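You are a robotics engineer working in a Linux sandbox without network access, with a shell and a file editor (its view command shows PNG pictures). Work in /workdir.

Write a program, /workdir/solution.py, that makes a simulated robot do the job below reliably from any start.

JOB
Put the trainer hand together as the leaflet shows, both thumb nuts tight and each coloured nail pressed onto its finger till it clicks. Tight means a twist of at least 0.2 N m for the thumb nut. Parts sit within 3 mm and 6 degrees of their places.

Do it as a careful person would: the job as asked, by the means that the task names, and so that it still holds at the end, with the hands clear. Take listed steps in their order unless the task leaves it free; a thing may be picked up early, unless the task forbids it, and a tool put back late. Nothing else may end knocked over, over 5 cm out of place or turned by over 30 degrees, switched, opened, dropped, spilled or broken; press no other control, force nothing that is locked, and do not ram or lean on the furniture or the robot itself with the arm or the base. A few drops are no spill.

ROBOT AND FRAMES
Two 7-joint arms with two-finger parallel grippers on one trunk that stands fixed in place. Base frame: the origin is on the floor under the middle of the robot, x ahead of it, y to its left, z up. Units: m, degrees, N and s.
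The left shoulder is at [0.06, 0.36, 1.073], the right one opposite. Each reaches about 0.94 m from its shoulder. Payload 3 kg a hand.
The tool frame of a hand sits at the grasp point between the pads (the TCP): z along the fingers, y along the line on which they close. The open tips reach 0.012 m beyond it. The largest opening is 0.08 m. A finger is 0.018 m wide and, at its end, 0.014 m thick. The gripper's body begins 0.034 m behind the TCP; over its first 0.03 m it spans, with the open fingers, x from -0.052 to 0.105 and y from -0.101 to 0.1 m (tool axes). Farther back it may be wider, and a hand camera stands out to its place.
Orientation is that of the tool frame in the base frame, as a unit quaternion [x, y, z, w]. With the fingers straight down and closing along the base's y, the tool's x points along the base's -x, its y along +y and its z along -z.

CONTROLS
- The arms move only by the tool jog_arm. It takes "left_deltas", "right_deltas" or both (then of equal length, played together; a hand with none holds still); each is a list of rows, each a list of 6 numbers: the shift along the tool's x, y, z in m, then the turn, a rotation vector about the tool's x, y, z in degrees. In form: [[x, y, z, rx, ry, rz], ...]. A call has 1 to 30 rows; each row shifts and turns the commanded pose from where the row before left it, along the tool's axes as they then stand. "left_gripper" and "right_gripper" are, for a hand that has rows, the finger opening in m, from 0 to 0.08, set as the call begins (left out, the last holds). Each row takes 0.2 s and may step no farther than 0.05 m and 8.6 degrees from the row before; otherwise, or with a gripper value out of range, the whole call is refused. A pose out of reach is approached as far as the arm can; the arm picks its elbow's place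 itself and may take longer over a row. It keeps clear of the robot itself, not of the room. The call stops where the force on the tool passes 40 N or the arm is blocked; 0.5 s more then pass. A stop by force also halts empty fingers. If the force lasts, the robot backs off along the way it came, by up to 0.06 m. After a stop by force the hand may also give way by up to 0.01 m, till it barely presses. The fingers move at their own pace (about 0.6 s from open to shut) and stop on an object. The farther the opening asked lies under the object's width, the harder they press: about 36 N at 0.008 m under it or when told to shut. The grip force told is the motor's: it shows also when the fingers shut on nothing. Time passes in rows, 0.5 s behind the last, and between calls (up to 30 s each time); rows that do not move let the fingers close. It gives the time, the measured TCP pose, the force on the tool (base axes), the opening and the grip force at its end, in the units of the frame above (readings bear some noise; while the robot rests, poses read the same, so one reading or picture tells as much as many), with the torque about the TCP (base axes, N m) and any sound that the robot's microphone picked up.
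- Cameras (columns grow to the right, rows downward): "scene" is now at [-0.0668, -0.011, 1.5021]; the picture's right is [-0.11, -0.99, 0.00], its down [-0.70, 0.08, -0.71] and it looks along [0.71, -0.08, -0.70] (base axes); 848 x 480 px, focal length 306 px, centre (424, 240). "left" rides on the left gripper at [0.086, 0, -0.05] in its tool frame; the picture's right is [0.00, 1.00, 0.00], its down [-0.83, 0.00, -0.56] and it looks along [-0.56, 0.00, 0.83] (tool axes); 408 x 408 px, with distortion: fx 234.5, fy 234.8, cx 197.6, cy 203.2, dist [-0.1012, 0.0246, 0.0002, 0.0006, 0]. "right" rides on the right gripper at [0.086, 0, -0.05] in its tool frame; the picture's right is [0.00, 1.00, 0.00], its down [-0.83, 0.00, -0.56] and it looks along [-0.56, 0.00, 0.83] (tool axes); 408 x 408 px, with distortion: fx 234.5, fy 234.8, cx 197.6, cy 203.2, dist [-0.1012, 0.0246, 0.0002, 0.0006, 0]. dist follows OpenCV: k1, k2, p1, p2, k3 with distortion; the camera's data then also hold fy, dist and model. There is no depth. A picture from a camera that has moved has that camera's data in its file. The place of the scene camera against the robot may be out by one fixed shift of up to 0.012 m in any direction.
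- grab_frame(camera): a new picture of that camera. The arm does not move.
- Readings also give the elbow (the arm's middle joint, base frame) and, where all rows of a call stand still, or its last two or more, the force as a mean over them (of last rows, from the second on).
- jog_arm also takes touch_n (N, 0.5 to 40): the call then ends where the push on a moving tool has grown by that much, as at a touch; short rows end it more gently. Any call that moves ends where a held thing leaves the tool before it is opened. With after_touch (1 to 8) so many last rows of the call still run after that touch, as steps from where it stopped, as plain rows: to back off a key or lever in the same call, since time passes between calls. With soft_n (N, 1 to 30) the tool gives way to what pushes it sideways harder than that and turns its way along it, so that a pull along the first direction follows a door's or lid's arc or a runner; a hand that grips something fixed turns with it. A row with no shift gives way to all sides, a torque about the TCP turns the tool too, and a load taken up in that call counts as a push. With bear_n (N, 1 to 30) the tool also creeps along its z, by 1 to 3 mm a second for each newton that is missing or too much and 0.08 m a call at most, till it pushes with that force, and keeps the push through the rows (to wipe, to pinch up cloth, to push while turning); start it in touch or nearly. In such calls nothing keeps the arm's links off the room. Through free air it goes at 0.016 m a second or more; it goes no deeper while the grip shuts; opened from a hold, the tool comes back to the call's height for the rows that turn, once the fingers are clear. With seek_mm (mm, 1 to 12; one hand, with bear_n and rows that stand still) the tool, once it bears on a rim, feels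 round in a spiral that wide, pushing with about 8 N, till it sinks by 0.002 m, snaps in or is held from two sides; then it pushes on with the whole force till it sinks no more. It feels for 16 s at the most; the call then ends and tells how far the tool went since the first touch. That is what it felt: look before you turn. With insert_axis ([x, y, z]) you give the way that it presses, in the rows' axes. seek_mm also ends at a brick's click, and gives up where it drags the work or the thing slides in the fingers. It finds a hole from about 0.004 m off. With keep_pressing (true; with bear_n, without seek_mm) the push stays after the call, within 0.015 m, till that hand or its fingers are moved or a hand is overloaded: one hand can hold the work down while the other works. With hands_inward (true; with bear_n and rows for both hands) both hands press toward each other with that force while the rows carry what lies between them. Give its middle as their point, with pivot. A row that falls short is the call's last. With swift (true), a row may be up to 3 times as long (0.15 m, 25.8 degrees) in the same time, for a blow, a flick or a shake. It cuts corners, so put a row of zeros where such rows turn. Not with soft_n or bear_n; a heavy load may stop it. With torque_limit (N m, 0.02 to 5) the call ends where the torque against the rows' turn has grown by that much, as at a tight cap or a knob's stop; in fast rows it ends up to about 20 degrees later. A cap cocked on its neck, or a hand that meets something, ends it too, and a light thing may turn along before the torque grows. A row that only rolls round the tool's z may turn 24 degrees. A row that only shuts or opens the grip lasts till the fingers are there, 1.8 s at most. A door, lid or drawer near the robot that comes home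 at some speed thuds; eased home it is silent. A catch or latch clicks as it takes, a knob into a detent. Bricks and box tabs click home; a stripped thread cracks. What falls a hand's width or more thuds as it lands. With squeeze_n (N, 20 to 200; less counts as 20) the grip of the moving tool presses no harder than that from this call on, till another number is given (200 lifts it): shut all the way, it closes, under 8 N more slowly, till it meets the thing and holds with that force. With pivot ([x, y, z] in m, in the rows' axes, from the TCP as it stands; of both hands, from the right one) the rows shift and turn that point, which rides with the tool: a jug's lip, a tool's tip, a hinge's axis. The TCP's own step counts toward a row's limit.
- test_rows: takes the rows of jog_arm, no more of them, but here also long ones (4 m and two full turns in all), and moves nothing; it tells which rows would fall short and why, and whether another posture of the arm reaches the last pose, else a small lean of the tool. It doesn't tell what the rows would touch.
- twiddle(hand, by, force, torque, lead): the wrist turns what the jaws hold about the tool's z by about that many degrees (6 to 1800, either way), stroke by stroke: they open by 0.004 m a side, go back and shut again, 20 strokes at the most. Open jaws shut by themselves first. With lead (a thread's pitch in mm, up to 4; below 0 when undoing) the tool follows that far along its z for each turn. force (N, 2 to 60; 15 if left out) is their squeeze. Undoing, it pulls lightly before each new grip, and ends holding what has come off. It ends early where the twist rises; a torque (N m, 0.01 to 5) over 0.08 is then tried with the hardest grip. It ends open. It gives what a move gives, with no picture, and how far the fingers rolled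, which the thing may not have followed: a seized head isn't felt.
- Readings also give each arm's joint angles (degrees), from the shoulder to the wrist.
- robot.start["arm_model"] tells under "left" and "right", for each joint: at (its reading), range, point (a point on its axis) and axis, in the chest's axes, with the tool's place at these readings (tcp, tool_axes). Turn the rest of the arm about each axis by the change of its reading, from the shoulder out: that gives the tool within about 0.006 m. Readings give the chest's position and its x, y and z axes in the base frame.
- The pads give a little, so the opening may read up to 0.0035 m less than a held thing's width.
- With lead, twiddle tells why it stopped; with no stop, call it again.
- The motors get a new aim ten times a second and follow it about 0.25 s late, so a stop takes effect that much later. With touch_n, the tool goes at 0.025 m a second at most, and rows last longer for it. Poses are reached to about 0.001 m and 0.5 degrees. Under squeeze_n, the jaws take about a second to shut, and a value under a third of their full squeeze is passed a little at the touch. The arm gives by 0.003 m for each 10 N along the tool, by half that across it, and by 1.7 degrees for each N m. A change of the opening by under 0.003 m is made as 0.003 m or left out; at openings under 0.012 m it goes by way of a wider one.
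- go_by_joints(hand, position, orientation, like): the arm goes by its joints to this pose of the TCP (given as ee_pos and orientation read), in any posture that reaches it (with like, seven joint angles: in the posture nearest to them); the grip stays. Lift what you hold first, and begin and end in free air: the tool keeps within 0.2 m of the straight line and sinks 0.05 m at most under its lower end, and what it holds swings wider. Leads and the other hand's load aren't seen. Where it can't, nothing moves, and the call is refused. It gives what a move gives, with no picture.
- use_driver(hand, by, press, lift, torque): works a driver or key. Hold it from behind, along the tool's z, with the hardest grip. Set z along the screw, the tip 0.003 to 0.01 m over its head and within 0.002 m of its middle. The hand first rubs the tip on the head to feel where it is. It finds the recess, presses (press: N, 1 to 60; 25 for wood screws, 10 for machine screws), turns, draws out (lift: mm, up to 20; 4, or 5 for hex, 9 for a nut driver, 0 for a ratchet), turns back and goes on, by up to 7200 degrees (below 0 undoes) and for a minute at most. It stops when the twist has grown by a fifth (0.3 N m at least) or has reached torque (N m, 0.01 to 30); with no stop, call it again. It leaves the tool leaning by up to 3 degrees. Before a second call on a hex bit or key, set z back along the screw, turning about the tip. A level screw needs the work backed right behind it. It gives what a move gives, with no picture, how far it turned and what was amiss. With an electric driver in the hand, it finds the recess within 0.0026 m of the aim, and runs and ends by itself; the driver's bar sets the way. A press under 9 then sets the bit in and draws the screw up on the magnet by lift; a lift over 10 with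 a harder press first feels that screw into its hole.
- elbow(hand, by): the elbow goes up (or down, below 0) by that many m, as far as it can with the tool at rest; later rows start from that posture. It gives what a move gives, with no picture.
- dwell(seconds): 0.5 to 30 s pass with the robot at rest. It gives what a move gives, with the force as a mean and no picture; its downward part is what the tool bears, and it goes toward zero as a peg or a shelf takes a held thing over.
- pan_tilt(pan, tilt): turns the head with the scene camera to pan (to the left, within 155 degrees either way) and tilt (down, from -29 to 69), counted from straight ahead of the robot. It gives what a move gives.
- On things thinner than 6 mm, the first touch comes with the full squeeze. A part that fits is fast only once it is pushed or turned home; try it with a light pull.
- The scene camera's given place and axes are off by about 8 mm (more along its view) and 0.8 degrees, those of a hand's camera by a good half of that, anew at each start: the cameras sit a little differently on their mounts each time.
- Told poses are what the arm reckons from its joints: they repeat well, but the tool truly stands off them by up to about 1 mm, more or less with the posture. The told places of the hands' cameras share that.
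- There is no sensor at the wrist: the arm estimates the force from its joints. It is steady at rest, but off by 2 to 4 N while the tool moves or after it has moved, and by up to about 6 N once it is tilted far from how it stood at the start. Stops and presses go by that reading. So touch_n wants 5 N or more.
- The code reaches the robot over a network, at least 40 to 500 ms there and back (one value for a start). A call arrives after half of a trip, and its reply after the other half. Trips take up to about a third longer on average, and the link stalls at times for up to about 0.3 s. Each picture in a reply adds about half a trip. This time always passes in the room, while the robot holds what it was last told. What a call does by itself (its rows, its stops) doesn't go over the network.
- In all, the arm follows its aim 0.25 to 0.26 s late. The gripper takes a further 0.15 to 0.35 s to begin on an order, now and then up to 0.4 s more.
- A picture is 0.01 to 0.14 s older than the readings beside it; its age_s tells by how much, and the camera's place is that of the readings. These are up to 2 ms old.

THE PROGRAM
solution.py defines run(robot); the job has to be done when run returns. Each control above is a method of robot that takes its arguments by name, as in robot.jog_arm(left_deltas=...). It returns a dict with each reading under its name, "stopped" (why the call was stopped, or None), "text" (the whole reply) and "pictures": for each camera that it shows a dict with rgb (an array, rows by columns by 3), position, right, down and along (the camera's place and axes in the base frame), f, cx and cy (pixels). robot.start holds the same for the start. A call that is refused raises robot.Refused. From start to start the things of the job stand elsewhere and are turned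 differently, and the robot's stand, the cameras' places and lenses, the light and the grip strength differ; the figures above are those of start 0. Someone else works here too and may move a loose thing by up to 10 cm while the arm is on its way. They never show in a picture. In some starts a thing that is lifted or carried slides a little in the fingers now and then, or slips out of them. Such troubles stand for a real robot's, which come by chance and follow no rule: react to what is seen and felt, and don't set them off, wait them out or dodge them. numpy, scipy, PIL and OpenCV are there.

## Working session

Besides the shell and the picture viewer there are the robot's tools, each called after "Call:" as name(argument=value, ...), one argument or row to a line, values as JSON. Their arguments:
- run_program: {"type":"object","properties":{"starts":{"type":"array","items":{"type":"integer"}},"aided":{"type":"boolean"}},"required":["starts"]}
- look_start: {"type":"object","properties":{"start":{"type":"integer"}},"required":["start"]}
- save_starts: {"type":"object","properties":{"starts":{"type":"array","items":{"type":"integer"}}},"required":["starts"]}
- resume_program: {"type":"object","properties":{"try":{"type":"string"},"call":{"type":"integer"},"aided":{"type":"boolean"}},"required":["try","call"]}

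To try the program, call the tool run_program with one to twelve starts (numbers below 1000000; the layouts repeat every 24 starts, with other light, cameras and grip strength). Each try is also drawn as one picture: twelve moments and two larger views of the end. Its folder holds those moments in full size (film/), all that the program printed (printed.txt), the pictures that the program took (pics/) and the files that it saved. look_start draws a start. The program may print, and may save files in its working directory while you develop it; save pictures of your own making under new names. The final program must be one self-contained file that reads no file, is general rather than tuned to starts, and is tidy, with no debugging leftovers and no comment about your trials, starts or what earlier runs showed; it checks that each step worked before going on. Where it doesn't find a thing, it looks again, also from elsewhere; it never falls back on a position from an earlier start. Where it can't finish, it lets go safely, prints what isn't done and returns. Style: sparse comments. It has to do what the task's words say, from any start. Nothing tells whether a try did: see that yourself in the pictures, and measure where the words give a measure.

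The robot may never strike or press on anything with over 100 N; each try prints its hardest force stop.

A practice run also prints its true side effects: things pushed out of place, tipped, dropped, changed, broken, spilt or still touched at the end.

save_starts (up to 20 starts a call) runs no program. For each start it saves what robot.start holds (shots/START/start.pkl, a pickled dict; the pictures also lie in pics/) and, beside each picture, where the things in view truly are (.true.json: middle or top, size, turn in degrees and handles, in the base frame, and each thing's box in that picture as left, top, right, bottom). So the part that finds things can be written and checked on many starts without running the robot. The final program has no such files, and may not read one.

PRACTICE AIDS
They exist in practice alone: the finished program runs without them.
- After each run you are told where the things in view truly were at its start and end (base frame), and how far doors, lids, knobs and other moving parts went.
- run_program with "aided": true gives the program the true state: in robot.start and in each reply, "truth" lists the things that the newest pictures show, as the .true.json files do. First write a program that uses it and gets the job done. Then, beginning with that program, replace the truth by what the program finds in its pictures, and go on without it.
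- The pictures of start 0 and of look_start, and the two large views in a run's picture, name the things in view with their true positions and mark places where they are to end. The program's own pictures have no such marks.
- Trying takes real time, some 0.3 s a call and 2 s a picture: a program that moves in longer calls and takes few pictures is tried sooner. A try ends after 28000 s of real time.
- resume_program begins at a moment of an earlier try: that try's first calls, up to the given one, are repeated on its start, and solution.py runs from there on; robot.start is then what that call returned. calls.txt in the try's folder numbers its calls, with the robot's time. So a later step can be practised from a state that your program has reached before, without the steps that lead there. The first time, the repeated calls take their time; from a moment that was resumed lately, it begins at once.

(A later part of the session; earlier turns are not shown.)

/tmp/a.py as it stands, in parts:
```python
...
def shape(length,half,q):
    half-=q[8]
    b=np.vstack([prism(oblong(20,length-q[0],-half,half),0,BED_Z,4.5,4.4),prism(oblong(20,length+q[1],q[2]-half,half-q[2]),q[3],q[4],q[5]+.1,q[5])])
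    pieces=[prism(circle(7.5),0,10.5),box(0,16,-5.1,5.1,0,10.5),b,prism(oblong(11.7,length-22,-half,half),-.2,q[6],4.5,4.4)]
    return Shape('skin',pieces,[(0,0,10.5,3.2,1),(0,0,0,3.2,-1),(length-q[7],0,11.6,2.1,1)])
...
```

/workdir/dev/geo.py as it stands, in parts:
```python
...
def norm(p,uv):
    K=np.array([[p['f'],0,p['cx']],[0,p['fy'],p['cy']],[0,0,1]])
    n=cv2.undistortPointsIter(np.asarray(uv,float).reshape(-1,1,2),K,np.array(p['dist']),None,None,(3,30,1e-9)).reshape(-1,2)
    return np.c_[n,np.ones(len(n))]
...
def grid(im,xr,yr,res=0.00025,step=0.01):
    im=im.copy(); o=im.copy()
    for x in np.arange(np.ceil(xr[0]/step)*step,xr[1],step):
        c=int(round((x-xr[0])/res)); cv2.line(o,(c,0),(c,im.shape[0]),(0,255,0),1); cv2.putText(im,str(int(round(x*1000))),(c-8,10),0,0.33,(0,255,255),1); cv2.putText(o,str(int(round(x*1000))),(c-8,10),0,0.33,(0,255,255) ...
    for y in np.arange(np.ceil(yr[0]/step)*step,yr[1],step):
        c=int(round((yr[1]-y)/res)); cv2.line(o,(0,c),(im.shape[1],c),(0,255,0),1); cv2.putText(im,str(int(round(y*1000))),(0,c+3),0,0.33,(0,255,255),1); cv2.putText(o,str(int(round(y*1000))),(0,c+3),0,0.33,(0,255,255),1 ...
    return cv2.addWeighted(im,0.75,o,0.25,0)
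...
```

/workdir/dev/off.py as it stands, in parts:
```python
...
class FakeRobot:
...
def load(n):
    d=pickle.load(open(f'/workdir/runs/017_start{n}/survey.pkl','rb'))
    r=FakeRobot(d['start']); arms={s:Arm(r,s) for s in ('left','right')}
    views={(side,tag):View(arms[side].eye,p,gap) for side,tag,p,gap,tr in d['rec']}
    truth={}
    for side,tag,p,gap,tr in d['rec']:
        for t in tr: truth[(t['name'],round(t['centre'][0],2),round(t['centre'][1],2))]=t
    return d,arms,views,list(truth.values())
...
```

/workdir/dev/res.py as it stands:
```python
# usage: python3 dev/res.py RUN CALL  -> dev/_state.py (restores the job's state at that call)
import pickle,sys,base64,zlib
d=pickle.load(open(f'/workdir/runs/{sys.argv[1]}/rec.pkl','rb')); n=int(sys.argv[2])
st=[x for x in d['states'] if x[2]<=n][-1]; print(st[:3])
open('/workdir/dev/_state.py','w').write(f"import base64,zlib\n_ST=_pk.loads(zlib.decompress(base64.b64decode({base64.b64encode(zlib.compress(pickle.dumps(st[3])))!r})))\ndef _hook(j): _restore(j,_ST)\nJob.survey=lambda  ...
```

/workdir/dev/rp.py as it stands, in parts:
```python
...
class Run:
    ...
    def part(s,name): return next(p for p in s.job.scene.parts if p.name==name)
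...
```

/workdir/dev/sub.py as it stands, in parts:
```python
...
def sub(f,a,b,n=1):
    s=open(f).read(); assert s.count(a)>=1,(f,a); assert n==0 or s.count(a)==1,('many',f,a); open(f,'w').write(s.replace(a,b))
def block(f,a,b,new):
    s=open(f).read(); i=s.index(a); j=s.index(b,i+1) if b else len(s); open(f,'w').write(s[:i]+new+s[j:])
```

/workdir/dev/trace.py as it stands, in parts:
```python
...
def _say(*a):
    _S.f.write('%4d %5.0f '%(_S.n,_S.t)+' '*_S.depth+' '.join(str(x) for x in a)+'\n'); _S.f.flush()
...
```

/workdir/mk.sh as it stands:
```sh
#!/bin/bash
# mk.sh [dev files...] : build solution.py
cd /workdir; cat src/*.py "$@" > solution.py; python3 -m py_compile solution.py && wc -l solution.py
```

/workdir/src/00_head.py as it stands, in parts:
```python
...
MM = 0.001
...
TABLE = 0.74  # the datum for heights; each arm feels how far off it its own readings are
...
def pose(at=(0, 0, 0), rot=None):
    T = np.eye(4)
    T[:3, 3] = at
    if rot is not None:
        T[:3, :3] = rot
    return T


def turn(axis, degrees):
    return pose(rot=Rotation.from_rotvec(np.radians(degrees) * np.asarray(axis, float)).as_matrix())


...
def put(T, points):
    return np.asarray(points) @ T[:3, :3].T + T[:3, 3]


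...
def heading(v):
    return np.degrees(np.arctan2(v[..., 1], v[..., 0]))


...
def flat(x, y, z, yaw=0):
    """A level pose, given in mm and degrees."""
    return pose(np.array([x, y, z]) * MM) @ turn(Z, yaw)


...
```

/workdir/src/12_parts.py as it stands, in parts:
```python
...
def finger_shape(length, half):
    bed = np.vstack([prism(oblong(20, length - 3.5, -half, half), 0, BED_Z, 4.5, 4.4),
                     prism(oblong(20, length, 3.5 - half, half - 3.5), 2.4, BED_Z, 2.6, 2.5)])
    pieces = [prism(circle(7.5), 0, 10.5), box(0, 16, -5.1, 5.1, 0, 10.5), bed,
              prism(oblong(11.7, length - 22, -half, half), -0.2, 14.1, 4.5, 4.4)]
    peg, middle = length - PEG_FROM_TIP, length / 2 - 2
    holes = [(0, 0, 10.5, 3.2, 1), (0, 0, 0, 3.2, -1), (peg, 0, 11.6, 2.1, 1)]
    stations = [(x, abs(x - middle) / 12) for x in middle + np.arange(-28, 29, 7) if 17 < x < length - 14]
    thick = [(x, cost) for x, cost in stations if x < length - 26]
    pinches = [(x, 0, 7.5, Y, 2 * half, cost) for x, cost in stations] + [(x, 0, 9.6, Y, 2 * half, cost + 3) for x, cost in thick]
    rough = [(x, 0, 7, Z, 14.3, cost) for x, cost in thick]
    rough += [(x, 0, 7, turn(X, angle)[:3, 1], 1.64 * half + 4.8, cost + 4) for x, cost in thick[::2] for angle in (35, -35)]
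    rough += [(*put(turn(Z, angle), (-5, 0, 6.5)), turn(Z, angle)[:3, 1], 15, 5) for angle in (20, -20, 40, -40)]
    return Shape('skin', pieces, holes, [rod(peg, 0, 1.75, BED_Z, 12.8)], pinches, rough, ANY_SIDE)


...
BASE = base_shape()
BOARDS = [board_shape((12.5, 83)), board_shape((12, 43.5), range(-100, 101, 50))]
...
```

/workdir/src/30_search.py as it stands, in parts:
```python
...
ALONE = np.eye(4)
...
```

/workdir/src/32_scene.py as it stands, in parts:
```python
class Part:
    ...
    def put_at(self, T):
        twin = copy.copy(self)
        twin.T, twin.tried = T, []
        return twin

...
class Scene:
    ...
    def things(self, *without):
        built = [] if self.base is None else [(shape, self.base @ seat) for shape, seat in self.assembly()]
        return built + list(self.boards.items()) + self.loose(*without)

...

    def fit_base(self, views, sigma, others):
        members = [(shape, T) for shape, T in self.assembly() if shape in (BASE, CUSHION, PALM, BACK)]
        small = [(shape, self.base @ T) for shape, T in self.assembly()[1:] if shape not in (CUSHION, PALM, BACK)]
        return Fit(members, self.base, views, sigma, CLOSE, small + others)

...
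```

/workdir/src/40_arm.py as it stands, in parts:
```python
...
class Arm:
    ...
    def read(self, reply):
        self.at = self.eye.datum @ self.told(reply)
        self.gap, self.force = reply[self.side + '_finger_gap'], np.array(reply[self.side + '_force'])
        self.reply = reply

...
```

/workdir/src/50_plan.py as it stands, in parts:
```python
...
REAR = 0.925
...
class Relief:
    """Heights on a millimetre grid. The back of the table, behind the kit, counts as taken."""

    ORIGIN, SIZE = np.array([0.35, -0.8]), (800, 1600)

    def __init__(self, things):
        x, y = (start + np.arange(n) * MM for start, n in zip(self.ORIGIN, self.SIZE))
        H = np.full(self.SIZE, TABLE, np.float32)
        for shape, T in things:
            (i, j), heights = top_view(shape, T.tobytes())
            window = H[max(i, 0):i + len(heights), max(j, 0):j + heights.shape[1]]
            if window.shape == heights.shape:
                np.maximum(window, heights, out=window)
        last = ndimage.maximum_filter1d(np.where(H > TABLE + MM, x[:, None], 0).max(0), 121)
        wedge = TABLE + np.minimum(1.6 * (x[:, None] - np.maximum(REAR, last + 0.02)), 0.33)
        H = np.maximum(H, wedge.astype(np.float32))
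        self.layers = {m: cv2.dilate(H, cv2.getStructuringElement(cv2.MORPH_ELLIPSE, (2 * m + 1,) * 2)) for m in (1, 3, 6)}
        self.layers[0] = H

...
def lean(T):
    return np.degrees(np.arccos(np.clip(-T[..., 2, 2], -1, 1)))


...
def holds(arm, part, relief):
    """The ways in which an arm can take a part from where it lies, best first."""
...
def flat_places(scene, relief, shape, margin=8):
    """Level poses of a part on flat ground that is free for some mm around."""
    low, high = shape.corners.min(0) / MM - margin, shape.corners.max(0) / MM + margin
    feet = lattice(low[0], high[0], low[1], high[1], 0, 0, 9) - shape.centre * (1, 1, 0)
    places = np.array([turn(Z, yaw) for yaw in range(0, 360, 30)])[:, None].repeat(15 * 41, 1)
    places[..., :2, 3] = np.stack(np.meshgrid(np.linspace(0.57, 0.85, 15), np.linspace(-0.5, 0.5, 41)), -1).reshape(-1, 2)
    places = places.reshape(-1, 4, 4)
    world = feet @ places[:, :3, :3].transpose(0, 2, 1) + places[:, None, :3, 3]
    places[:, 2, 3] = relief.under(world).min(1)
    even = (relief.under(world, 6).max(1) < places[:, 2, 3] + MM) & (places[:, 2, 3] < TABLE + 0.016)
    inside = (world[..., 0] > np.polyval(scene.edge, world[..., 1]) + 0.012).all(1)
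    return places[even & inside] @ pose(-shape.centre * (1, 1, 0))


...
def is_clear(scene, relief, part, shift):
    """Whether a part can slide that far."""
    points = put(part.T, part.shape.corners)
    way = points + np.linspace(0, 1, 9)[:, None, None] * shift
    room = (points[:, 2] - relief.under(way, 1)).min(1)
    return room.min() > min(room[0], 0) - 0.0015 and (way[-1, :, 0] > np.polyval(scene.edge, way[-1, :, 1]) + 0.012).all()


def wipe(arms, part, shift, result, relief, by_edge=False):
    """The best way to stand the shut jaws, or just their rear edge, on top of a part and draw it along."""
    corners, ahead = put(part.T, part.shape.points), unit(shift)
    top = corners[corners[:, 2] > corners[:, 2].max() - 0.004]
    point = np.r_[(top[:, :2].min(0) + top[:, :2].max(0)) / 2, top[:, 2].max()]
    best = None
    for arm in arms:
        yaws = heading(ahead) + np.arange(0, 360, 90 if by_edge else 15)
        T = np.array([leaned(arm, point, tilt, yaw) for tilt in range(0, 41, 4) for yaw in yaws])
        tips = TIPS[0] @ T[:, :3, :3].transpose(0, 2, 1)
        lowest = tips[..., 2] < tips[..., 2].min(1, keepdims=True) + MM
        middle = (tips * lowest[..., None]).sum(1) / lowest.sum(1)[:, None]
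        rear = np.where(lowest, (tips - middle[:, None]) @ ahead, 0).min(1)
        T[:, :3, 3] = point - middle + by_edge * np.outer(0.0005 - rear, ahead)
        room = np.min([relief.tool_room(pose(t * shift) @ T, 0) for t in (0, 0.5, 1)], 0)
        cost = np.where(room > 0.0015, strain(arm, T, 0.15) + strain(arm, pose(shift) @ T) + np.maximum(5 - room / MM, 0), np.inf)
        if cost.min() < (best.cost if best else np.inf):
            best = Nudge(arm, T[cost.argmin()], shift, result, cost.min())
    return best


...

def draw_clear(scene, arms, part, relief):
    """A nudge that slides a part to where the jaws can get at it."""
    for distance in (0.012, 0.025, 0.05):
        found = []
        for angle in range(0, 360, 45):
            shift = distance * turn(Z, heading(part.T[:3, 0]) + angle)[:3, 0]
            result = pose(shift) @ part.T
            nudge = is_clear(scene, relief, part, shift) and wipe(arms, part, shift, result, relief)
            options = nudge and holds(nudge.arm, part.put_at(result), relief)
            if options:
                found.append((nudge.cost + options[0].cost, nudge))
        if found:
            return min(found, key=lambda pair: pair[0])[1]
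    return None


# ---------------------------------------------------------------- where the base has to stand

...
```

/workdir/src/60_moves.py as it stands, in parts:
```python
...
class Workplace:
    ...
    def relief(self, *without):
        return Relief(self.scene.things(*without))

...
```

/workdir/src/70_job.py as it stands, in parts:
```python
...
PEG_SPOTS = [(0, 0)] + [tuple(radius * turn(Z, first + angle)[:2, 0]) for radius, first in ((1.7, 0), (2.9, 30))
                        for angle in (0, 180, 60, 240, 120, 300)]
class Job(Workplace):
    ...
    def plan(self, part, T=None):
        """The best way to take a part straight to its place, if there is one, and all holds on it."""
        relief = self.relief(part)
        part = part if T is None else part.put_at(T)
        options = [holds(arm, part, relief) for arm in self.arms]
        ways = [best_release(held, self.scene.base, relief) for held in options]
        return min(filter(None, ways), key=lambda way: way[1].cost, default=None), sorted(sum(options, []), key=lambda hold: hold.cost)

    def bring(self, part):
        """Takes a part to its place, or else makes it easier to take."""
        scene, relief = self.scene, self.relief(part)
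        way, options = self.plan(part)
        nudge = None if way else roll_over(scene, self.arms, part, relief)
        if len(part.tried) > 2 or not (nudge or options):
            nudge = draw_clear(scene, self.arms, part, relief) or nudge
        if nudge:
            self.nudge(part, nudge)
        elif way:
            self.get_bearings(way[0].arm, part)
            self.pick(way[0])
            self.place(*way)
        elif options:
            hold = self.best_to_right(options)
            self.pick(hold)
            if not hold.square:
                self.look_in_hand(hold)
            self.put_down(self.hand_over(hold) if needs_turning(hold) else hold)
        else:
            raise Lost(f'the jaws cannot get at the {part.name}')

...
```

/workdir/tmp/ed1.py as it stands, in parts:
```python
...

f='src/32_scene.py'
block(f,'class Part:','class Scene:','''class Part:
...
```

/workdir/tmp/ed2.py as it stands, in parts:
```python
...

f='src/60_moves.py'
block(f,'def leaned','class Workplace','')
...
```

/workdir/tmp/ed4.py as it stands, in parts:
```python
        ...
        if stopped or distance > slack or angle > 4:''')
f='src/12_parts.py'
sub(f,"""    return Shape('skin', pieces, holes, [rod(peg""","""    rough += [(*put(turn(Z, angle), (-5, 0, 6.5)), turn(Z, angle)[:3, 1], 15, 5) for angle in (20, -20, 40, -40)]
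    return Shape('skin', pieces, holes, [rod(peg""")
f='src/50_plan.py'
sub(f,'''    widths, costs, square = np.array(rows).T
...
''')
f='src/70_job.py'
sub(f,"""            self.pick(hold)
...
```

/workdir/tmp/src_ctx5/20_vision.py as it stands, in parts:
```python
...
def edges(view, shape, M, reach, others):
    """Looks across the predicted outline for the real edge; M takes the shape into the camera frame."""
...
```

View /workdir/tmp/m.png

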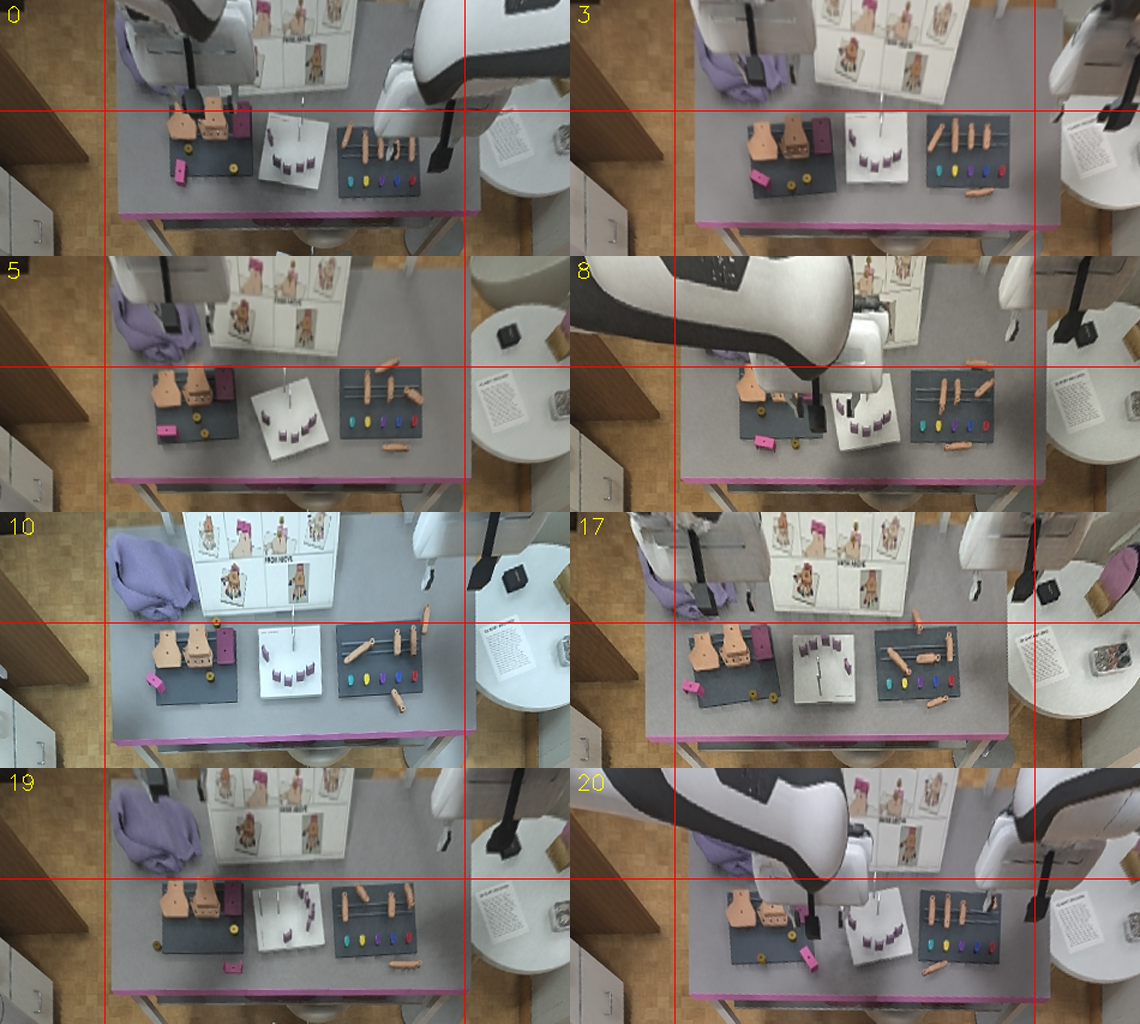

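```bash
cd /workdir && cat dev/sub.py && python3 - <<'E'
import sys; sys.path.insert(0,'dev')
from sub import *
sub('src/12_parts.py',"""    rough += [(*put(turn(Z, angle), (-5, 0, 6.5)), turn(Z, angle)[:3, 1], 15, 5) for angle in (20, -20, 40, -40)]""","""    rough += [(*put(turn(Z, angle), (-3.5, 0, 6.5)), turn(Z, angle)[:3, 1], 15, 5) for angle in (0, 20, -20)]""")
sub('src/32_scene.py',"""    def fit_base(self, views, sigma, others):""","""    def on_table(self, points):
        \"\"\"Which points lie safely within the table's edges.\"\"\"
        x, y = points[..., 0], points[..., 1]
        span = np.vstack([put(T, shape.corners) for shape, T in [(BASE, self.base), *self.boards.items()]])[:, 1]
        return (x > np.polyval(self.edge, y) + 0.012) & (y > span.min() - 0.125) & (y < span.max() + 0.125)

    def fit_base(self, views, sigma, others):""")
sub('src/50_plan.py',"""    inside = (world[..., 0] > np.polyval(scene.edge, world[..., 1]) + 0.012).all(1)
    return places[even & inside] @""","""    return places[even & scene.on_table(world).all(1)] @""")
sub('src/50_plan.py',"""(way[-1, :, 0] > np.polyval(scene.edge, way[-1, :, 1]) + 0.012).all()""","""scene.on_table(way[-1]).all()""")
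sub('src/50_plan.py',"""        T[:, :3, 3] = point - middle + by_edge * np.outer(0.0005 - rear, ahead)
""","""        T[:, :3, 3] = point - middle + np.outer(0.0005 - rear if by_edge else np.minimum(-0.0045 - rear, 0), ahead)
""")
sub('src/50_plan.py','''    """The best way to stand the shut jaws, or just their rear edge, on top of a part and draw it along."""''','''    """The best way to stand the shut jaws on top of a part and draw it along; by their rear edge alone they tip it."""''')
s=open('src/50_plan.py').read()
a=s.index('def draw_clear('); b=s.index('# ---------------------------------------------------------------- where the base has to stand')
s=s[:a]+'''def slides(scene, arms, part, relief, distance):
    """The nudges that slide a part that far, along or across itself or the board near it."""
    board = min(scene.boards.values(), key=lambda T: np.linalg.norm(T[:3, 3] - part.centre), default=ALONE)
    angles = np.r_[heading(part.T[:3, 0]) + np.arange(0, 360, 45), heading(board[:3, 0]) + np.arange(0, 360, 90)]
    shifts = [distance * turn(Z, angle)[:3, 0] for angle in angles]
    nudges = [wipe(arms, part, shift, pose(shift) @ part.T, relief) for shift in shifts if is_clear(scene, relief, part, shift)]
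    return list(filter(None, nudges))


def draw_clear(scene, arms, part, relief, steps=2):
    """A nudge that slides a part to where the jaws can get at it, or else to where a further one can do so."""
    def grasping(nudge):
        return min((hold.cost for hold in holds(nudge.arm, part.put_at(nudge.result), relief)), default=np.inf)

    def sliding_on(nudge):
        further = draw_clear(scene, arms, part.put_at(nudge.result), relief, 1)
        return further.cost if further else np.inf

    for onward in (grasping, sliding_on)[:steps]:
        best = None
        for distance in (0.012, 0.025, 0.05, 0.08, 0.105):
            for nudge in slides(scene, arms, part, relief, distance):
                nudge.cost += distance / 0.012 + onward(nudge)
                if nudge.cost < (best.cost if best else np.inf):
                    best = nudge
            if best and (onward is sliding_on or best.cost < 16):
                break
        if best:
            return best
    return None


'''+s[b:]
open('src/50_plan.py','w').write(s)
E
cat > dev/t15.py <<'E'
# plan from a recorded state: python3 dev/t15.py RUN part [k]
exec(open('/workdir/dev/off.py').read())
def state(run,kind,name,k=0):
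    d=pickle.load(open(f'/workdir/runs/{run}/rec.pkl','rb'))
    st=[s for s in d['states'] if s[0]==kind and s[1]==name][k][3]
    r=FakeRobot(d['start']); r.Refused=Exception; j=Job(r); sc=j.scene
    sc.edge,sc.base=st['edge'],st['base']; sc.boards=dict(zip(BOARDS,st['boards']))
    for p,(T,last,m,tried,*rr) in zip(sc.parts,st['parts']):
        p.T,p.last,p.mounted,p.tried=T,last,m,list(tried)
        if rr: p.placed,p.fast=rr
    for a,sh in zip(j.arms,st['shoulders']): a.shoulder=sh
    return j,sc,[p for p in sc.parts if p.name==name][0]
if __name__=='__main__':
  for arg in sys.argv[1:]:
    run,name,k=arg.split(':'); j,sc,p=state(run,'bring',name,int(k)); p.tried=[]
    print('==',arg)
    for _ in range(3):
        t0=time.time(); rel=j.relief(p); way,opts=j.plan(p)
        print('  at',(p.centre/MM).round(),'up %.2f'%p.T[2,2],'holds',len(opts),[round(h.cost,1) for h in opts[:1]],'direct' if way else '')
        if opts and _: break
        n=draw_clear(sc,j.arms,p,rel)
        print('   nudge',n and ((n.shift/MM).round(),round(float(lean(n.start))),round(n.cost,1)),'%.1fs'%(time.time()-t0))
        if not n: break
        p.T=n.result
E
python3 dev/t15.py "023_start8:ring finger:0" "023_start8:ring finger:1" "023_start8:ring finger:2" "023_start5:ring finger:0" "023_start22:ring finger:0" "023_start1:index finger:0"
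```

```text
import os; os.chdir('/workdir')
def sub(f,a,b,n=1):
    s=open(f).read(); assert s.count(a)>=1,(f,a); assert n==0 or s.count(a)==1,('many',f,a); open(f,'w').write(s.replace(a,b))
def block(f,a,b,new):
    s=open(f).read(); i=s.index(a); j=s.index(b,i+1) if b else len(s); open(f,'w').write(s[:i]+new+s[j:])
== 023_start8:ring finger:0
  at [ 911. -393.  751.] up 0.96 holds 0 [] 
   nudge (array([-10.,  -6.,   0.]), 24, np.float64(29.8)) 17.8s
  at [ 900. -399.  751.] up 0.96 holds 0 [] 
   nudge (array([  0., -50.,   0.]), 24, np.float64(22.3)) 1.8s
  at [ 900. -449.  751.] up 0.96 holds 10 [np.float64(12.4)] 
== 023_start8:ring finger:1
  at [ 928. -374.  749.] up -0.00 holds 0 [] 
   nudge (array([ -4., -25.,   0.]), 40, np.float64(48.3)) 33.0s
  at [ 924. -399.  749.] up -0.00 holds 0 [] 
   nudge (array([-65., -47.,   0.]), 32, np.float64(27.5)) 3.6s
  at [ 859. -446.  749.] up -0.00 holds 68 [np.float64(6.9)] 
== 023_start8:ring finger:2
  at [ 925. -373.  749.] up 0.74 holds 0 [] 
   nudge (array([ -3., -25.,   0.]), 36, np.float64(51.8)) 48.7s
  at [ 921. -398.  749.] up 0.74 holds 0 [] 
   nudge (array([-64., -48.,   0.]), 32, np.float64(35.1)) 4.1s
  at [ 857. -446.  749.] up 0.74 holds 26 [np.float64(15.4)] 
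== 023_start5:ring finger:0
  at [ 903. -334.  755.] up 1.00 holds 0 [] 
   nudge (array([-24.,   8.,   0.]), 24, np.float64(18.3)) 4.1s
  at [ 879. -326.  755.] up 1.00 holds 98 [np.float64(9.4)] direct
== 023_start22:ring finger:0
  at [ 887. -338.  756.] up 1.00 holds 7 [np.float64(16.5)] 
   nudge (array([-11.,  -4.,   0.]), 20, np.float64(15.5)) 2.3s
  at [ 876. -342.  756.] up 1.00 holds 149 [np.float64(9.4)] 
== 023_start1:index finger:0
  at [ 877. -295.  755.] up 1.00 holds 22 [np.float64(12.2)] 
   nudge (array([-10.,   7.,   0.]), 16, np.float64(14.2)) 2.4s
  at [ 867. -289.  755.] up 1.00 holds 98 [np.float64(9.1)] 
```

```bash
cd /workdir && cat > dev/t16.py <<'E'
exec(open('/workdir/dev/t15.py').read().split("if __name__")[0])
j,sc,p=state('023_start8','bring','ring finger',1)
print((put(sc.boards[BOARDS[1]],BOARDS[1].pieces[0].corners)/MM).round()[:4]); print((p.T[:3]).round(3))
j,sc,p=state('023_start8','bring','ring finger',0); print((p.T[:3]).round(3))
E
python3 dev/t16.py
```

```text
[[ 668. -177.  740.]
 [ 668. -445.  740.]
 [ 897. -445.  740.]
 [ 897. -177.  740.]]
[[ 0.152  0.002  0.988  0.915]
 [ 0.988  0.009 -0.152 -0.41 ]
 [-0.009  1.    -0.001  0.75 ]]
[[ 0.268 -0.921  0.282  0.899]
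 [ 0.96   0.281  0.005 -0.429]
 [-0.084  0.269  0.959  0.748]]
```

```bash
cd /workdir && python3 - <<'E'
import sys; sys.path.insert(0,'dev')
from sub import *
sub('src/50_plan.py','''    """Heights on a millimetre grid. The back of the table, behind the kit, counts as taken."""''','''    """Heights on a millimetre grid. The back of the table, behind these things and the left-out ones, counts as taken."""''')
sub('src/50_plan.py',"""    def __init__(self, things):
        x, y = (start""","""    def __init__(self, things, left_out=()):
        x, y = (start""")
sub('src/50_plan.py',"""        last = ndimage.maximum_filter1d(np.where(H > TABLE + MM, x[:, None], 0).max(0), 121)
        wedge = TABLE + np.minimum(1.6 * (x[:, None] - np.maximum(REAR, last + 0.02)), 0.33)
""","""        last = np.where(H > TABLE + MM, x[:, None], 0).max(0)
        for points in (put(T, shape.corners) for shape, T in left_out):
            last = np.maximum(last, points[:, 0].max() * (y > points[:, 1].min()) * (y < points[:, 1].max()))
        wedge = TABLE + np.minimum(1.6 * (x[:, None] - np.maximum(REAR, ndimage.maximum_filter1d(last, 121) + 0.02)), 0.33)
""")
sub('src/60_moves.py',"""        return Relief(self.scene.things(*without))""","""        return Relief(self.scene.things(*without), [(part.shape, part.T) for part in without if part.T is not None])""")
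sub('src/50_plan.py',"""    points = put(part.T, part.shape.corners)
    way = points + np.linspace(0, 1, 9)[:, None, None] * shift
""","""    halfway = [(a + b) / 2 for solid in part.shape.solids for a, b in itertools.combinations(solid.corners[::7], 2)]
    points = put(part.T, np.vstack([part.shape.corners, *halfway]))
    way = points + np.linspace(0, 1, 15)[:, None, None] * shift
""")
E
python3 dev/t15.py "023_start8:ring finger:0" "023_start8:ring finger:1" "023_start8:ring finger:2" "023_start5:ring finger:0" "023_start22:ring finger:0" "023_start1:index finger:0"
```

```text
== 023_start8:ring finger:0
  at [ 911. -393.  751.] up 0.96 holds 0 [] 
   nudge (array([12.,  0.,  0.]), 28, np.float64(39.5)) 25.7s
  at [ 923. -393.  751.] up 0.96 holds 0 [] 
   nudge (array([ -28., -101.,    0.]), 28, np.float64(30.2)) 3.7s
  at [ 894. -494.  751.] up 0.96 holds 24 [np.float64(10.8)] 
== 023_start8:ring finger:1
  at [ 928. -374.  749.] up -0.00 holds 0 [] 
   nudge (array([ -16., -104.,    0.]), 36, np.float64(51.6)) 68.3s
  at [ 912. -478.  749.] up -0.00 holds 0 [] 
   nudge (array([-40., -30.,   0.]), 28, np.float64(28.8)) 2.8s
  at [ 871. -508.  749.] up -0.00 holds 8 [np.float64(15.8)] 
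== 023_start8:ring finger:2
  at [ 925. -373.  749.] up 0.74 holds 0 [] 
   nudge (array([ -15., -104.,    0.]), 32, np.float64(52.6)) 76.2s
  at [ 910. -477.  749.] up 0.74 holds 0 [] 
   nudge (array([-64., -48.,   0.]), 28, np.float64(31.1)) 3.5s
  at [ 846. -525.  749.] up 0.74 holds 66 [np.float64(15.8)] 
== 023_start5:ring finger:0
  at [ 903. -334.  755.] up 1.00 holds 2 [np.float64(18.6)] 
   nudge (array([-24.,   8.,   0.]), 24, np.float64(17.0)) 5.6s
  at [ 879. -326.  755.] up 1.00 holds 98 [np.float64(9.4)] direct
== 023_start22:ring finger:0
  at [ 887. -338.  756.] up 1.00 holds 12 [np.float64(16.3)] 
   nudge (array([-11.,  -4.,   0.]), 20, np.float64(15.7)) 2.3s
  at [ 876. -342.  756.] up 1.00 holds 149 [np.float64(9.4)] 
== 023_start1:index finger:0
  at [ 877. -295.  755.] up 1.00 holds 22 [np.float64(12.2)] 
   nudge (array([-10.,   7.,   0.]), 16, np.float64(14.2)) 2.4s
  at [ 867. -289.  755.] up 1.00 holds 98 [np.float64(9.1)] 
```

```bash
cd /workdir && python3 - <<'E'
import sys; sys.path.insert(0,'dev')
from sub import *
block('src/50_plan.py','def slides(','# ---------------------------------------------------------------- where the base has to stand','''def free_shifts(scene, part, relief):
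    """The slides that a part has room for: along and across itself or the board near it."""
    board = min(scene.boards.values(), key=lambda T: np.linalg.norm(T[:3, 3] - part.centre), default=ALONE)
    angles = np.r_[heading(part.T[:3, 0]) + np.arange(0, 360, 45), heading(board[:3, 0]) + np.arange(0, 360, 90)]
    shifts = [distance * turn(Z, angle)[:3, 0] for distance in (0.012, 0.025, 0.05, 0.08, 0.105) for angle in angles]
    return [shift for shift in shifts if is_clear(scene, relief, part, shift)]


def draw_clear(scene, arms, part, relief, to_beat=np.inf):
    """A nudge after which a hold costs less than to_beat; failing all holds, one that opens a way toward the robot."""
    def grasping(arm, moved):
        return min((hold.cost for hold in holds(arm, moved, relief) if hold.cost < to_beat), default=np.inf)

    def nearing(arm, moved):
        ends = [moved.centre + shift for shift in [0] + free_shifts(scene, moved, relief)]
        gain = np.linalg.norm(part.centre - arm.shoulder) - np.linalg.norm(ends - arm.shoulder, axis=1).min()
        return (0.1 - min(gain, 0.1)) / 0.004 if gain > 0.03 and to_beat == np.inf else np.inf

    nudges = [wipe(arms, part, shift, pose(shift) @ part.T, relief) for shift in free_shifts(scene, part, relief)]
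    for onward in (grasping, nearing):
        best, least = None, np.inf
        for nudge in filter(None, nudges):
            cost = nudge.cost + np.linalg.norm(nudge.shift) / 0.012
            if cost < least:
                cost += onward(nudge.arm, part.put_at(nudge.result))
            if cost < least:
                best, least = nudge, cost
        if best:
            return best
    return None


''')
sub('src/70_job.py',"""        if len(part.tried) > 2 or not (nudge or options):
            nudge = draw_clear(scene, self.arms, part, relief) or nudge
""","""        if len(part.tried) > 2 or not (nudge or options):
            nudge = draw_clear(scene, self.arms, part, relief) or nudge
        elif not (nudge or way) and options[0].cost > 14:
            nudge = draw_clear(scene, self.arms, part, relief, options[0].cost - 4)
""")
E
python3 dev/t15.py "023_start8:ring finger:0" "023_start8:ring finger:1" "023_start8:ring finger:2" "023_start5:ring finger:0" "023_start22:ring finger:0" "023_start1:index finger:0";  python3 dev/t10.py 0 17 2>&1 | grep -E "==|NO DIRECT" | cut -c1-230
```

```text
== 023_start8:ring finger:0
  at [ 911. -393.  751.] up 0.96 holds 0 [] 
   nudge (array([   0., -105.,    0.]), 28, np.float64(10.9)) 4.6s
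  at [ 911. -498.  751.] up 0.96 holds 0 [] 
   nudge (array([-25.,  -0.,   0.]), 28, np.float64(9.0)) 4.7s
  at [ 886. -498.  751.] up 0.96 holds 74 [np.float64(9.8)] 
== 023_start8:ring finger:1
  at [ 928. -374.  749.] up -0.00 holds 0 [] 
   nudge (array([ -16., -104.,    0.]), 36, np.float64(14.0)) 5.8s
  at [ 912. -478.  749.] up -0.00 holds 0 [] 
   nudge (array([-40., -30.,   0.]), 28, np.float64(8.8)) 2.9s
  at [ 871. -508.  749.] up -0.00 holds 8 [np.float64(15.8)] 
== 023_start8:ring finger:2
  at [ 925. -373.  749.] up 0.74 holds 0 [] 
   nudge (array([ -15., -104.,    0.]), 32, np.float64(12.8)) 6.1s
  at [ 910. -477.  749.] up 0.74 holds 0 [] 
   nudge (array([-64., -48.,   0.]), 28, np.float64(8.6)) 3.5s
  at [ 846. -525.  749.] up 0.74 holds 66 [np.float64(15.8)] 
== 023_start5:ring finger:0
  at [ 903. -334.  755.] up 1.00 holds 2 [np.float64(18.6)] 
   nudge (array([-24.,   8.,   0.]), 24, np.float64(6.8)) 5.4s
  at [ 879. -326.  755.] up 1.00 holds 98 [np.float64(9.4)] direct
== 023_start22:ring finger:0
  at [ 887. -338.  756.] up 1.00 holds 12 [np.float64(16.3)] 
   nudge (array([-25.,  -0.,   0.]), 24, np.float64(5.1)) 6.6s
  at [ 862. -338.  756.] up 1.00 holds 544 [np.float64(4.0)] direct
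== 023_start1:index finger:0
  at [ 877. -295.  755.] up 1.00 holds 22 [np.float64(12.2)] 
   nudge (array([-10.,   7.,   0.]), 16, np.float64(4.0)) 4.9s
  at [ 867. -289.  755.] up 1.00 holds 98 [np.float64(9.1)] 
== 0 shift [-50.  25.] stud stretch [np.float64(0.691), np.float64(0.737)] 0.2s
  cushion       NO DIRECT up 1.00 [0, 0] [] [None, array([-18., -18.,   0.])] 3.7s
  thumb         NO DIRECT up 1.00 [0, 1490] ['r G(32,0,14) lean 0 roll 0 play 12 room 8.7 c0.3'] [None, None] 0.6s
  purple nail   NO DIRECT up 1.00 [0, 1500] ['r G(2,0,9) lean 0 roll 0 play 12 room 8.6 c0.3'] [None, None] 0.3s
== 17 shift [-85. -70.] stud stretch [np.float64(0.583), np.float64(0.536)] 0.2s
  thumb         NO DIRECT up -0.89 [0, 0] [] [None, array([-50.,  -2.,   0.])] 4.1s
  ring finger   NO DIRECT up -0.99 [0, 70] ['r G(-7,0,-3) lean 16 roll 0 play 12 room 1.9 c8.0'] [None, None] 0.1s
```

```bash
cd /workdir && cat > dev/x3.py <<'E'
_po=Job.press_on; _press=Job.press; _seen=set()
def _po2(j,h):
    k=j.scene.steps[6].index(h.part); first=k not in _seen; _seen.add(k)
    if not first: return _po(j,h)
    off=[(0,0),(1.8,0),(-1.2,1.5),(0,0),(2.4,-1.5)][k]; _say('OFFSET',off)
    h.G=flat(*off,0)@h.G
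    if k==3: Job.press=lambda j,a,f,fr,fl:_press(j,a,min(f,6),fr,fl); del PEG_SPOTS[1:]
    try: r=_po(j,h)
    finally: Job.press=_press; PEG_SPOTS[:]=_ALL
    return True if k==3 else r
_ALL=list(PEG_SPOTS); Job.press_on=_po2
E
python3 dev/res.py 020_start2 399 && ./mk.sh dev/trace.py dev/_state.py dev/x3.py
```

```text
('inspect', 'purple nail', 399)
2148 solution.py
```

Call:
resume_program(
  try="020_start2",
  call=399,
  aided=true,
)

```text
start 2: the program ran to its end; ended at 1494 s after 333 calls; force stops 0; side effects: none; picture: runs/024_start2/film.png
truly, at the start (base frame, m): trainer hand base middle [0.768, -0.022, 0.777], turned -92.0 degrees; hand cushion middle [0.827, 0.192, 0.76], turned -93.0 degrees; trainer palm middle [0.83, 0.281, 0.766], turned -93.0 degrees; trainer hand back middle [0.835, 0.382, 0.76], turned -93.0 degrees; wrist cuff middle [0.659, 0.373, 0.755], turned 127.0 degrees; trainer thumb middle [0.81, -0.36, 0.762], turned -90.0 degrees; trainer medium finger middle [0.777, -0.152, 0.749], turned 178.0 degrees; trainer long finger middle [0.811, -0.26, 0.763], turned -90.0 degrees; trainer medium finger middle [0.638, -0.36, 0.748], turned -5.0 degrees; trainer short finger middle [0.809, -0.31, 0.762], turned -90.0 degrees; thumb nut middle [0.717, 0.267, 0.755], turned 34.0 degrees; thumb nut middle [0.713, 0.205, 0.755], turned 0.0 degrees; purple trainer nail middle [0.701, -0.31, 0.763], turned -90.0 degrees; red trainer nail middle [0.701, -0.41, 0.763], turned -90.0 degrees; teal trainer nail middle [0.701, -0.21, 0.763], turned -90.0 degrees; yellow trainer nail middle [0.701, -0.26, 0.763], turned -90.0 degrees
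truly, at the end (base frame, m): trainer hand base middle [0.675, 0.025, 0.777], turned -91.0 degrees; hand cushion middle [0.725, 0.011, 0.759], turned -91.0 degrees; trainer palm middle [0.724, 0.017, 0.775], turned -91.0 degrees; trainer hand back middle [0.725, 0.017, 0.791], turned -91.0 degrees; wrist cuff middle [0.763, 0.011, 0.791], turned 89.0 degrees; trainer thumb middle [0.697, 0.084, 0.781], turned -152.0 degrees; trainer medium finger middle [0.637, -0.002, 0.781], turned -85.0 degrees; trainer long finger middle [0.63, 0.03, 0.781], turned -98.0 degrees; trainer medium finger middle [0.64, 0.059, 0.781], turned -111.0 degrees; trainer short finger middle [0.646, -0.031, 0.781], turned -69.0 degrees; thumb nut middle [0.707, 0.012, 0.803], turned 15.0 degrees; thumb nut middle [0.763, 0.011, 0.808], turned -49.0 degrees; purple trainer nail middle [0.683, 0.11, 0.788], turned -150.0 degrees; red trainer nail middle [0.607, 0.073, 0.788], turned -113.0 degrees; teal trainer nail middle [0.587, 0.036, 0.788], turned -99.0 degrees; yellow trainer nail middle [0.601, -0.005, 0.788], turned -84.0 degrees
truly, parts that move: pink mailer front wall turns from 90 (shut) to 0 (open) degrees: 0 at the start, 0 to 0 on the way, 0 at the end; pink mailer left front ear turns from 90 (shut) to 0 (open) degrees: -0 at the start, -0 to -0 on the way, -0 at the end; pink mailer right front ear turns from 90 (shut) to 0 (open) degrees: -0 at the start, -0 to -0 on the way, -0 at the end
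The trainer hand is together.
sim 1494 s, cpu 17 s, calls 330
```

```bash
cd /workdir && grep -v "grasp\|track_base" runs/024_start2/trace.txt | cut -c1-160 | head -120
```

```text
   4  1016  inspect thumb True score0.79 n249 area993 err(0.2,0.6,-0.8) yaw-0.1 tilt 2/0 seat(0.2,-1.0,2.3)
   8  1021  inspect little finger True score0.84 n243 area864 err(-0.2,0.1,-0.7) yaw-0.2 tilt 3/0 seat(1.2,-0.5,2.7)
  12  1026  inspect middle finger True score0.78 n343 area1371 err(-0.4,-0.0,0.1) yaw0.3 tilt 1/0 seat(0.8,0.3,0.7)
  16  1029  inspect index finger True score0.83 n274 area1140 err(-0.4,0.4,0.0) yaw0.0 tilt 1/0 seat(0.9,0.2,1.1)
  20  1033  inspect ring finger True score0.80 n285 area1090 err(-0.6,0.1,0.2) yaw0.5 tilt 2/0 seat(0.4,0.5,1.7)
  20  1033 mount purple nail
  25  1042  inspect purple nail True score0.94 n116 area310 err(0.2,-0.2,-0.1) yaw-0.4 tilt 1/0 at(701,-310,763) gap0.33
  29  1048    inspect thumb True score0.71 n230 area912 err(0.5,0.6,-0.8) yaw0.3 tilt 2/0 seat(0.5,-0.6,2.1)
  29  1048   pick purple nail r G(2,0,13) lean1/0 open12 room12.6 c3.8
  35  1062   place lift0.0 lean0 play6 c4.8
  38  1067    look_in_hand score0.48/0.45/0.46 n28 moved(0.0,0.0,0.0)(0.0,0.0,0.0) err(1.0,-0.3,0.8) yaw-0.5 tilt 0/1
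  39  1069    OFFSET (0, 0)
  43  1075     press to6 at(0.4,-0.8,2.3) F5.5 h3.9
  45  1078      ~ jog_arm {} None HEARD snap F (1,-1,11) z60.3 gap14.9 []
  45  1078     press to16 at(0.4,-1.2,1.0) F10.3 h3.9
  46  1080    press_on True fast=True off(-0.0,0.3,2.7) F(2,0,-0) | hover base 0.65 n234 miss(1.1,-0.2)
  52  1087  inspect purple nail True score0.93 n116 area252 err(-0.6,0.3,0.0) yaw1.1 tilt 1/0 seat(0.7,0.4,2.1)
  52  1087 mount blue nail
  56  1093  inspect blue nail True score0.93 n116 area311 err(-0.1,0.3,-0.2) yaw-0.3 tilt 2/0 at(701,-360,763) gap0.33
  60  1099    inspect little finger True score0.85 n221 area852 err(-0.0,-0.1,-0.7) yaw-0.4 tilt 1/0 seat(0.4,-0.7,0.9)
  60  1099   pick blue nail r G(2,0,13) lean2/0 open12 room12.1 c1.9
  66  1109   place lift0.0 lean0 play6 c3.4
  69  1114    look_in_hand score0.58/0.55/0.58 n30 moved(-0.2,0.2,0.2)(0.0,-0.8,0.1) err(-0.1,-0.3,0.1) yaw-0.4 tilt 1/2
  70  1116    OFFSET (1.8, 0)
  75  1124     press to6 at(-0.3,-0.0,1.5) F6.3 h3.3
  78  1128      ~ jog_arm {} None HEARD snap F (-4,-1,16) z58.5 gap14.9 []
  78  1128     press to16 at(-0.4,-0.0,-0.1) F14.4 h4.0
  79  1129    press_on True fast=True off(0.2,-0.2,2.2) F(-0,0,0) | hover base 0.73 n305 miss(1.7,-0.4)
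  85  1135  inspect blue nail True score0.92 n118 area256 err(-0.3,0.1,-0.2) yaw-0.7 tilt 2/0 seat(1.6,0.3,2.2)
  85  1135 mount teal nail
  89  1139  inspect teal nail True score0.95 n116 area349 err(-0.9,0.2,-0.4) yaw-0.3 tilt 1/0 at(701,-210,763) gap0.35
  93  1144    inspect middle finger True score0.74 n338 area1354 err(-0.2,-0.3,-0.7) yaw-0.1 tilt 2/0 seat(0.8,-0.8,2.3)
  93  1144   pick teal nail r G(2,0,13) lean1/0 open12 room11.9 c2.0
  99  1154   place lift0.0 lean0 play6 c2.6
 102  1158    look_in_hand score0.57/0.52/0.56 n31 moved(-0.1,-0.0,0.1)(-0.0,-0.0,-0.0) err(0.1,0.1,-0.6) yaw-0.1 tilt 0/1
 103  1160    OFFSET (-1.2, 1.5)
 106  1165     press to6 at(-0.6,-0.3,3.0) F6.6 h4.9
 110  1171     press to16 at(-0.7,-0.6,1.9) F15.9 h6.4
 114  1177     press to6 at(1.2,-0.8,0.8) F5.4 h2.3
 117  1183     press to6 at(-2.0,-0.3,2.2) F5.8 h3.8
 121  1189     press to6 at(1.4,-0.9,0.7) F5.4 h2.2
 124  1194      ~ jog_arm {} None HEARD snap F (-5,-2,18) z57.6 gap14.9 []
 124  1194     press to26 at(1.1,-1.4,-1.1) F16.6 h3.6
 125  1195    press_on True fast=True off(2.1,0.2,1.8) F(-1,1,0) | hover base 0.65 n351 miss(-1.0,1.5)
 131  1202  inspect teal nail True score0.96 n120 area304 err(0.2,-0.5,-0.4) yaw0.4 tilt 1/0 seat(0.7,0.1,1.4)
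 131  1202 mount red nail
 135  1208  inspect red nail True score0.94 n115 area324 err(-0.1,0.1,-0.6) yaw-0.3 tilt 2/0 at(701,-410,762) gap0.31
 139  1214    inspect index finger True score0.87 n288 area1147 err(-0.2,-0.0,-0.8) yaw-0.1 tilt 2/0 seat(0.7,-0.9,2.2)
 139  1214   pick red nail r G(2,0,13) lean2/0 open12 room11.6 c1.9
 145  1225   place lift0.0 lean0 play6 c2.6
 148  1231    look_in_hand score0.53/0.57/0.71 n29 moved(-5.3,0.1,-7.2)(0.0,-11.8,0.0) err(4.9,-1.3,-7.8) yaw0.2 tilt 11/2
 151  1234    look_in_hand score0.74/0.74/0.75 n31 moved(0.3,0.1,-0.6)(0.1,-2.8,-0.1) err(5.7,-2.2,-6.8) yaw-0.4 tilt 3/10
 152  1236    OFFSET (0, 0)
 158  1245     press to6 at(-0.5,0.1,-5.3) F1.2 h-5.0
 158  1245     press to6 at(-0.5,0.1,-5.3) F1.2 h-5.0
 158  1245    press_on False fast=False off(-0.5,0.1,-5.3) F(-1,-0,1) | hover base 0.71 n279 miss(7.1,0.0)
 164  1253  inspect red nail True score0.93 n124 area308 err(-0.2,0.1,-0.2) yaw0.2 tilt 15/14 seat(6.8,1.4,14.6)
 169  1263    inspect index finger True score0.80 n193 area416 err(-0.6,0.3,0.2) yaw-0.0 tilt 6/0 seat(0.9,0.3,5.7)
 169  1263   pick red nail l G(2,0,13) lean15/0 open12 room3.7 c2.6
 175  1273   place lift0.0 lean0 play6 c2.9
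 177  1275    look_in_hand score0.57/0.61/0.64 n31 moved(-2.5,0.1,-4.8)(-0.0,-2.7,0.1) err(2.9,-0.7,-4.1) yaw-1.0 tilt 2/3
 180  1278    look_in_hand score0.63/0.67/0.73 n31 moved(-2.8,0.1,-5.2)(0.1,-7.8,-0.1) err(5.1,-2.4,-8.4) yaw-1.0 tilt 8/4
 183  1281    look_in_hand score0.72/0.72/0.74 n32 moved(-0.1,-0.0,-0.0)(-0.0,-0.1,0.1) err(6.5,-3.3,-7.5) yaw-0.9 tilt 0/10
 189  1291     press to6 at(-0.2,-0.2,-4.3) F0.2 h-4.2
 189  1291     press to16 at(-0.2,-0.2,-4.3) F0.2 h-4.2
 194  1299     press to6 at(1.6,-0.2,-5.0) F0.9 h-4.7
 199  1307     press to6 at(-1.8,0.2,-6.0) F0.0 h-6.0
 199  1307     press to26 at(-1.8,0.2,-6.0) F0.0 h-6.0
 200  1309    press_on True fast=False off(-1.7,0.2,-6.0) F(-0,0,-0) | hover base 0.69 n255 miss(8.1,-1.4)
 206  1315  inspect red nail True score0.91 n128 area314 err(-0.4,0.9,-0.1) yaw0.2 tilt 16/14 seat(7.0,1.8,16.3)
 210  1319    inspect index finger True score0.77 n192 area437 err(-0.6,0.4,0.3) yaw0.1 tilt 6/0 seat(1.0,0.5,6.4)
 210  1319   pick red nail l G(2,0,13) lean16/0 open12 room6.0 c2.7
 216  1329   place lift0.0 lean0 play6 c3.0
 218  1331    look_in_hand score0.57/0.53/0.55 n30 moved(-0.3,0.0,0.2)(0.0,0.2,0.0) err(-0.7,0.3,0.1) yaw-0.2 tilt 0/2
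 222  1338     press to6 at(-0.2,-0.2,3.2) F5.3 h4.7
 225  1342     press to16 at(-1.2,-0.4,2.7) F15.6 h7.1
 228  1347     press to6 at(0.9,-0.6,2.8) F6.5 h4.6
 231  1352     press to6 at(-2.7,-0.7,4.1) F6.7 h6.0
 235  1359     press to6 at(-0.4,0.7,2.1) F6.6 h4.0
 238  1364     press to6 at(-1.7,-1.7,3.7) F6.8 h5.6
 241  1369     press to6 at(-1.7,0.7,2.8) F6.4 h4.6
 244  1375     press to6 at(0.2,-1.9,2.6) F5.5 h4.1
 247  1380     press to6 at(2.0,0.8,2.4) F5.9 h4.1
 250  1385     press to6 at(-3.0,-2.4,3.3) F5.5 h4.8
 254  1392     press to6 at(-0.6,2.0,1.7) F6.3 h3.5
 256  1395      ~ jog_arm {} None HEARD snap F (-6,2,15) z57.3 gap14.9 []
 256  1395     press to26 at(-0.3,2.3,-0.0) F14.7 h4.2
 257  1396    press_on True fast=True off(0.3,2.3,2.2) F(-1,-1,-2) | hover base 0.71 n237 miss(-0.0,-0.9)
 263  1402  inspect red nail True score0.89 n117 area278 err(0.1,0.2,0.1) yaw0.5 tilt 1/0 seat(2.4,0.6,1.5)
 263  1402 mount yellow nail
 268  1410  inspect yellow nail True score0.95 n115 area338 err(-0.8,-0.1,-0.0) yaw-0.2 tilt 1/0 at(701,-260,763) gap0.35
 272  1415    inspect ring finger True score0.83 n284 area1096 err(-0.3,-0.3,-0.5) yaw-0.2 tilt 1/0 seat(0.3,-0.4,0.6)
 272  1415   pick yellow nail r G(2,0,13) lean1/0 open12 room12.3 c1.9
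 278  1424   place lift0.0 lean0 play6 c2.4
 281  1429    look_in_hand score0.58/0.55/0.59 n30 moved(-0.2,0.1,0.2)(0.0,-0.7,0.1) err(0.5,-0.4,-0.2) yaw-0.3 tilt 0/1
 282  1430    OFFSET (2.4, -1.5)
 287  1438     press to6 at(-1.1,-0.3,1.5) F6.9 h3.4
 290  1443     press to16 at(-1.4,-0.6,1.5) F16.6 h6.2
 294  1450     press to6 at(0.4,-0.7,1.6) F6.7 h3.5
 298  1456     press to6 at(-2.5,0.1,0.1) F6.9 h2.0
 301  1460      ~ jog_arm {} None HEARD snap F (-10,-6,19) z57.3 gap14.9 []
 301  1460     press to26 at(-2.2,0.1,-1.2) F19.9 h4.5
 302  1462    press_on True fast=True off(-2.1,-0.1,1.6) F(-1,-1,-2) | hover base 0.66 n313 miss(3.2,-1.8)
 308  1468  inspect yellow nail True score0.96 n120 area328 err(-0.2,-0.5,0.4) yaw0.2 tilt 1/0 seat(1.0,0.9,1.2)
 312  1472  inspect purple nail True score0.93 n115 area253 err(-0.5,0.1,-0.0) yaw0.6 tilt 1/0 seat(0.8,0.4,2.2)
 316  1477  inspect blue nail True score0.93 n118 area259  seat(1.4,-0.0,1.8)
 320  1480  inspect teal nail True score0.96 n120 area300 err(0.1,-0.3,-0.1) yaw-0.1 tilt 2/0 seat(0.9,0.4,1.9)
 324  1484  inspect red nail True score0.92 n120 area293 err(-1.0,-0.5,0.3) yaw0.8 tilt 2/0 seat(2.6,0.7,2.3)
 328  1488  inspect yellow nail True score0.96 n119 area331 err(-0.2,-0.7,0.1) yaw0.1 tilt 1/0 seat(0.9,0.6,1.3)
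```

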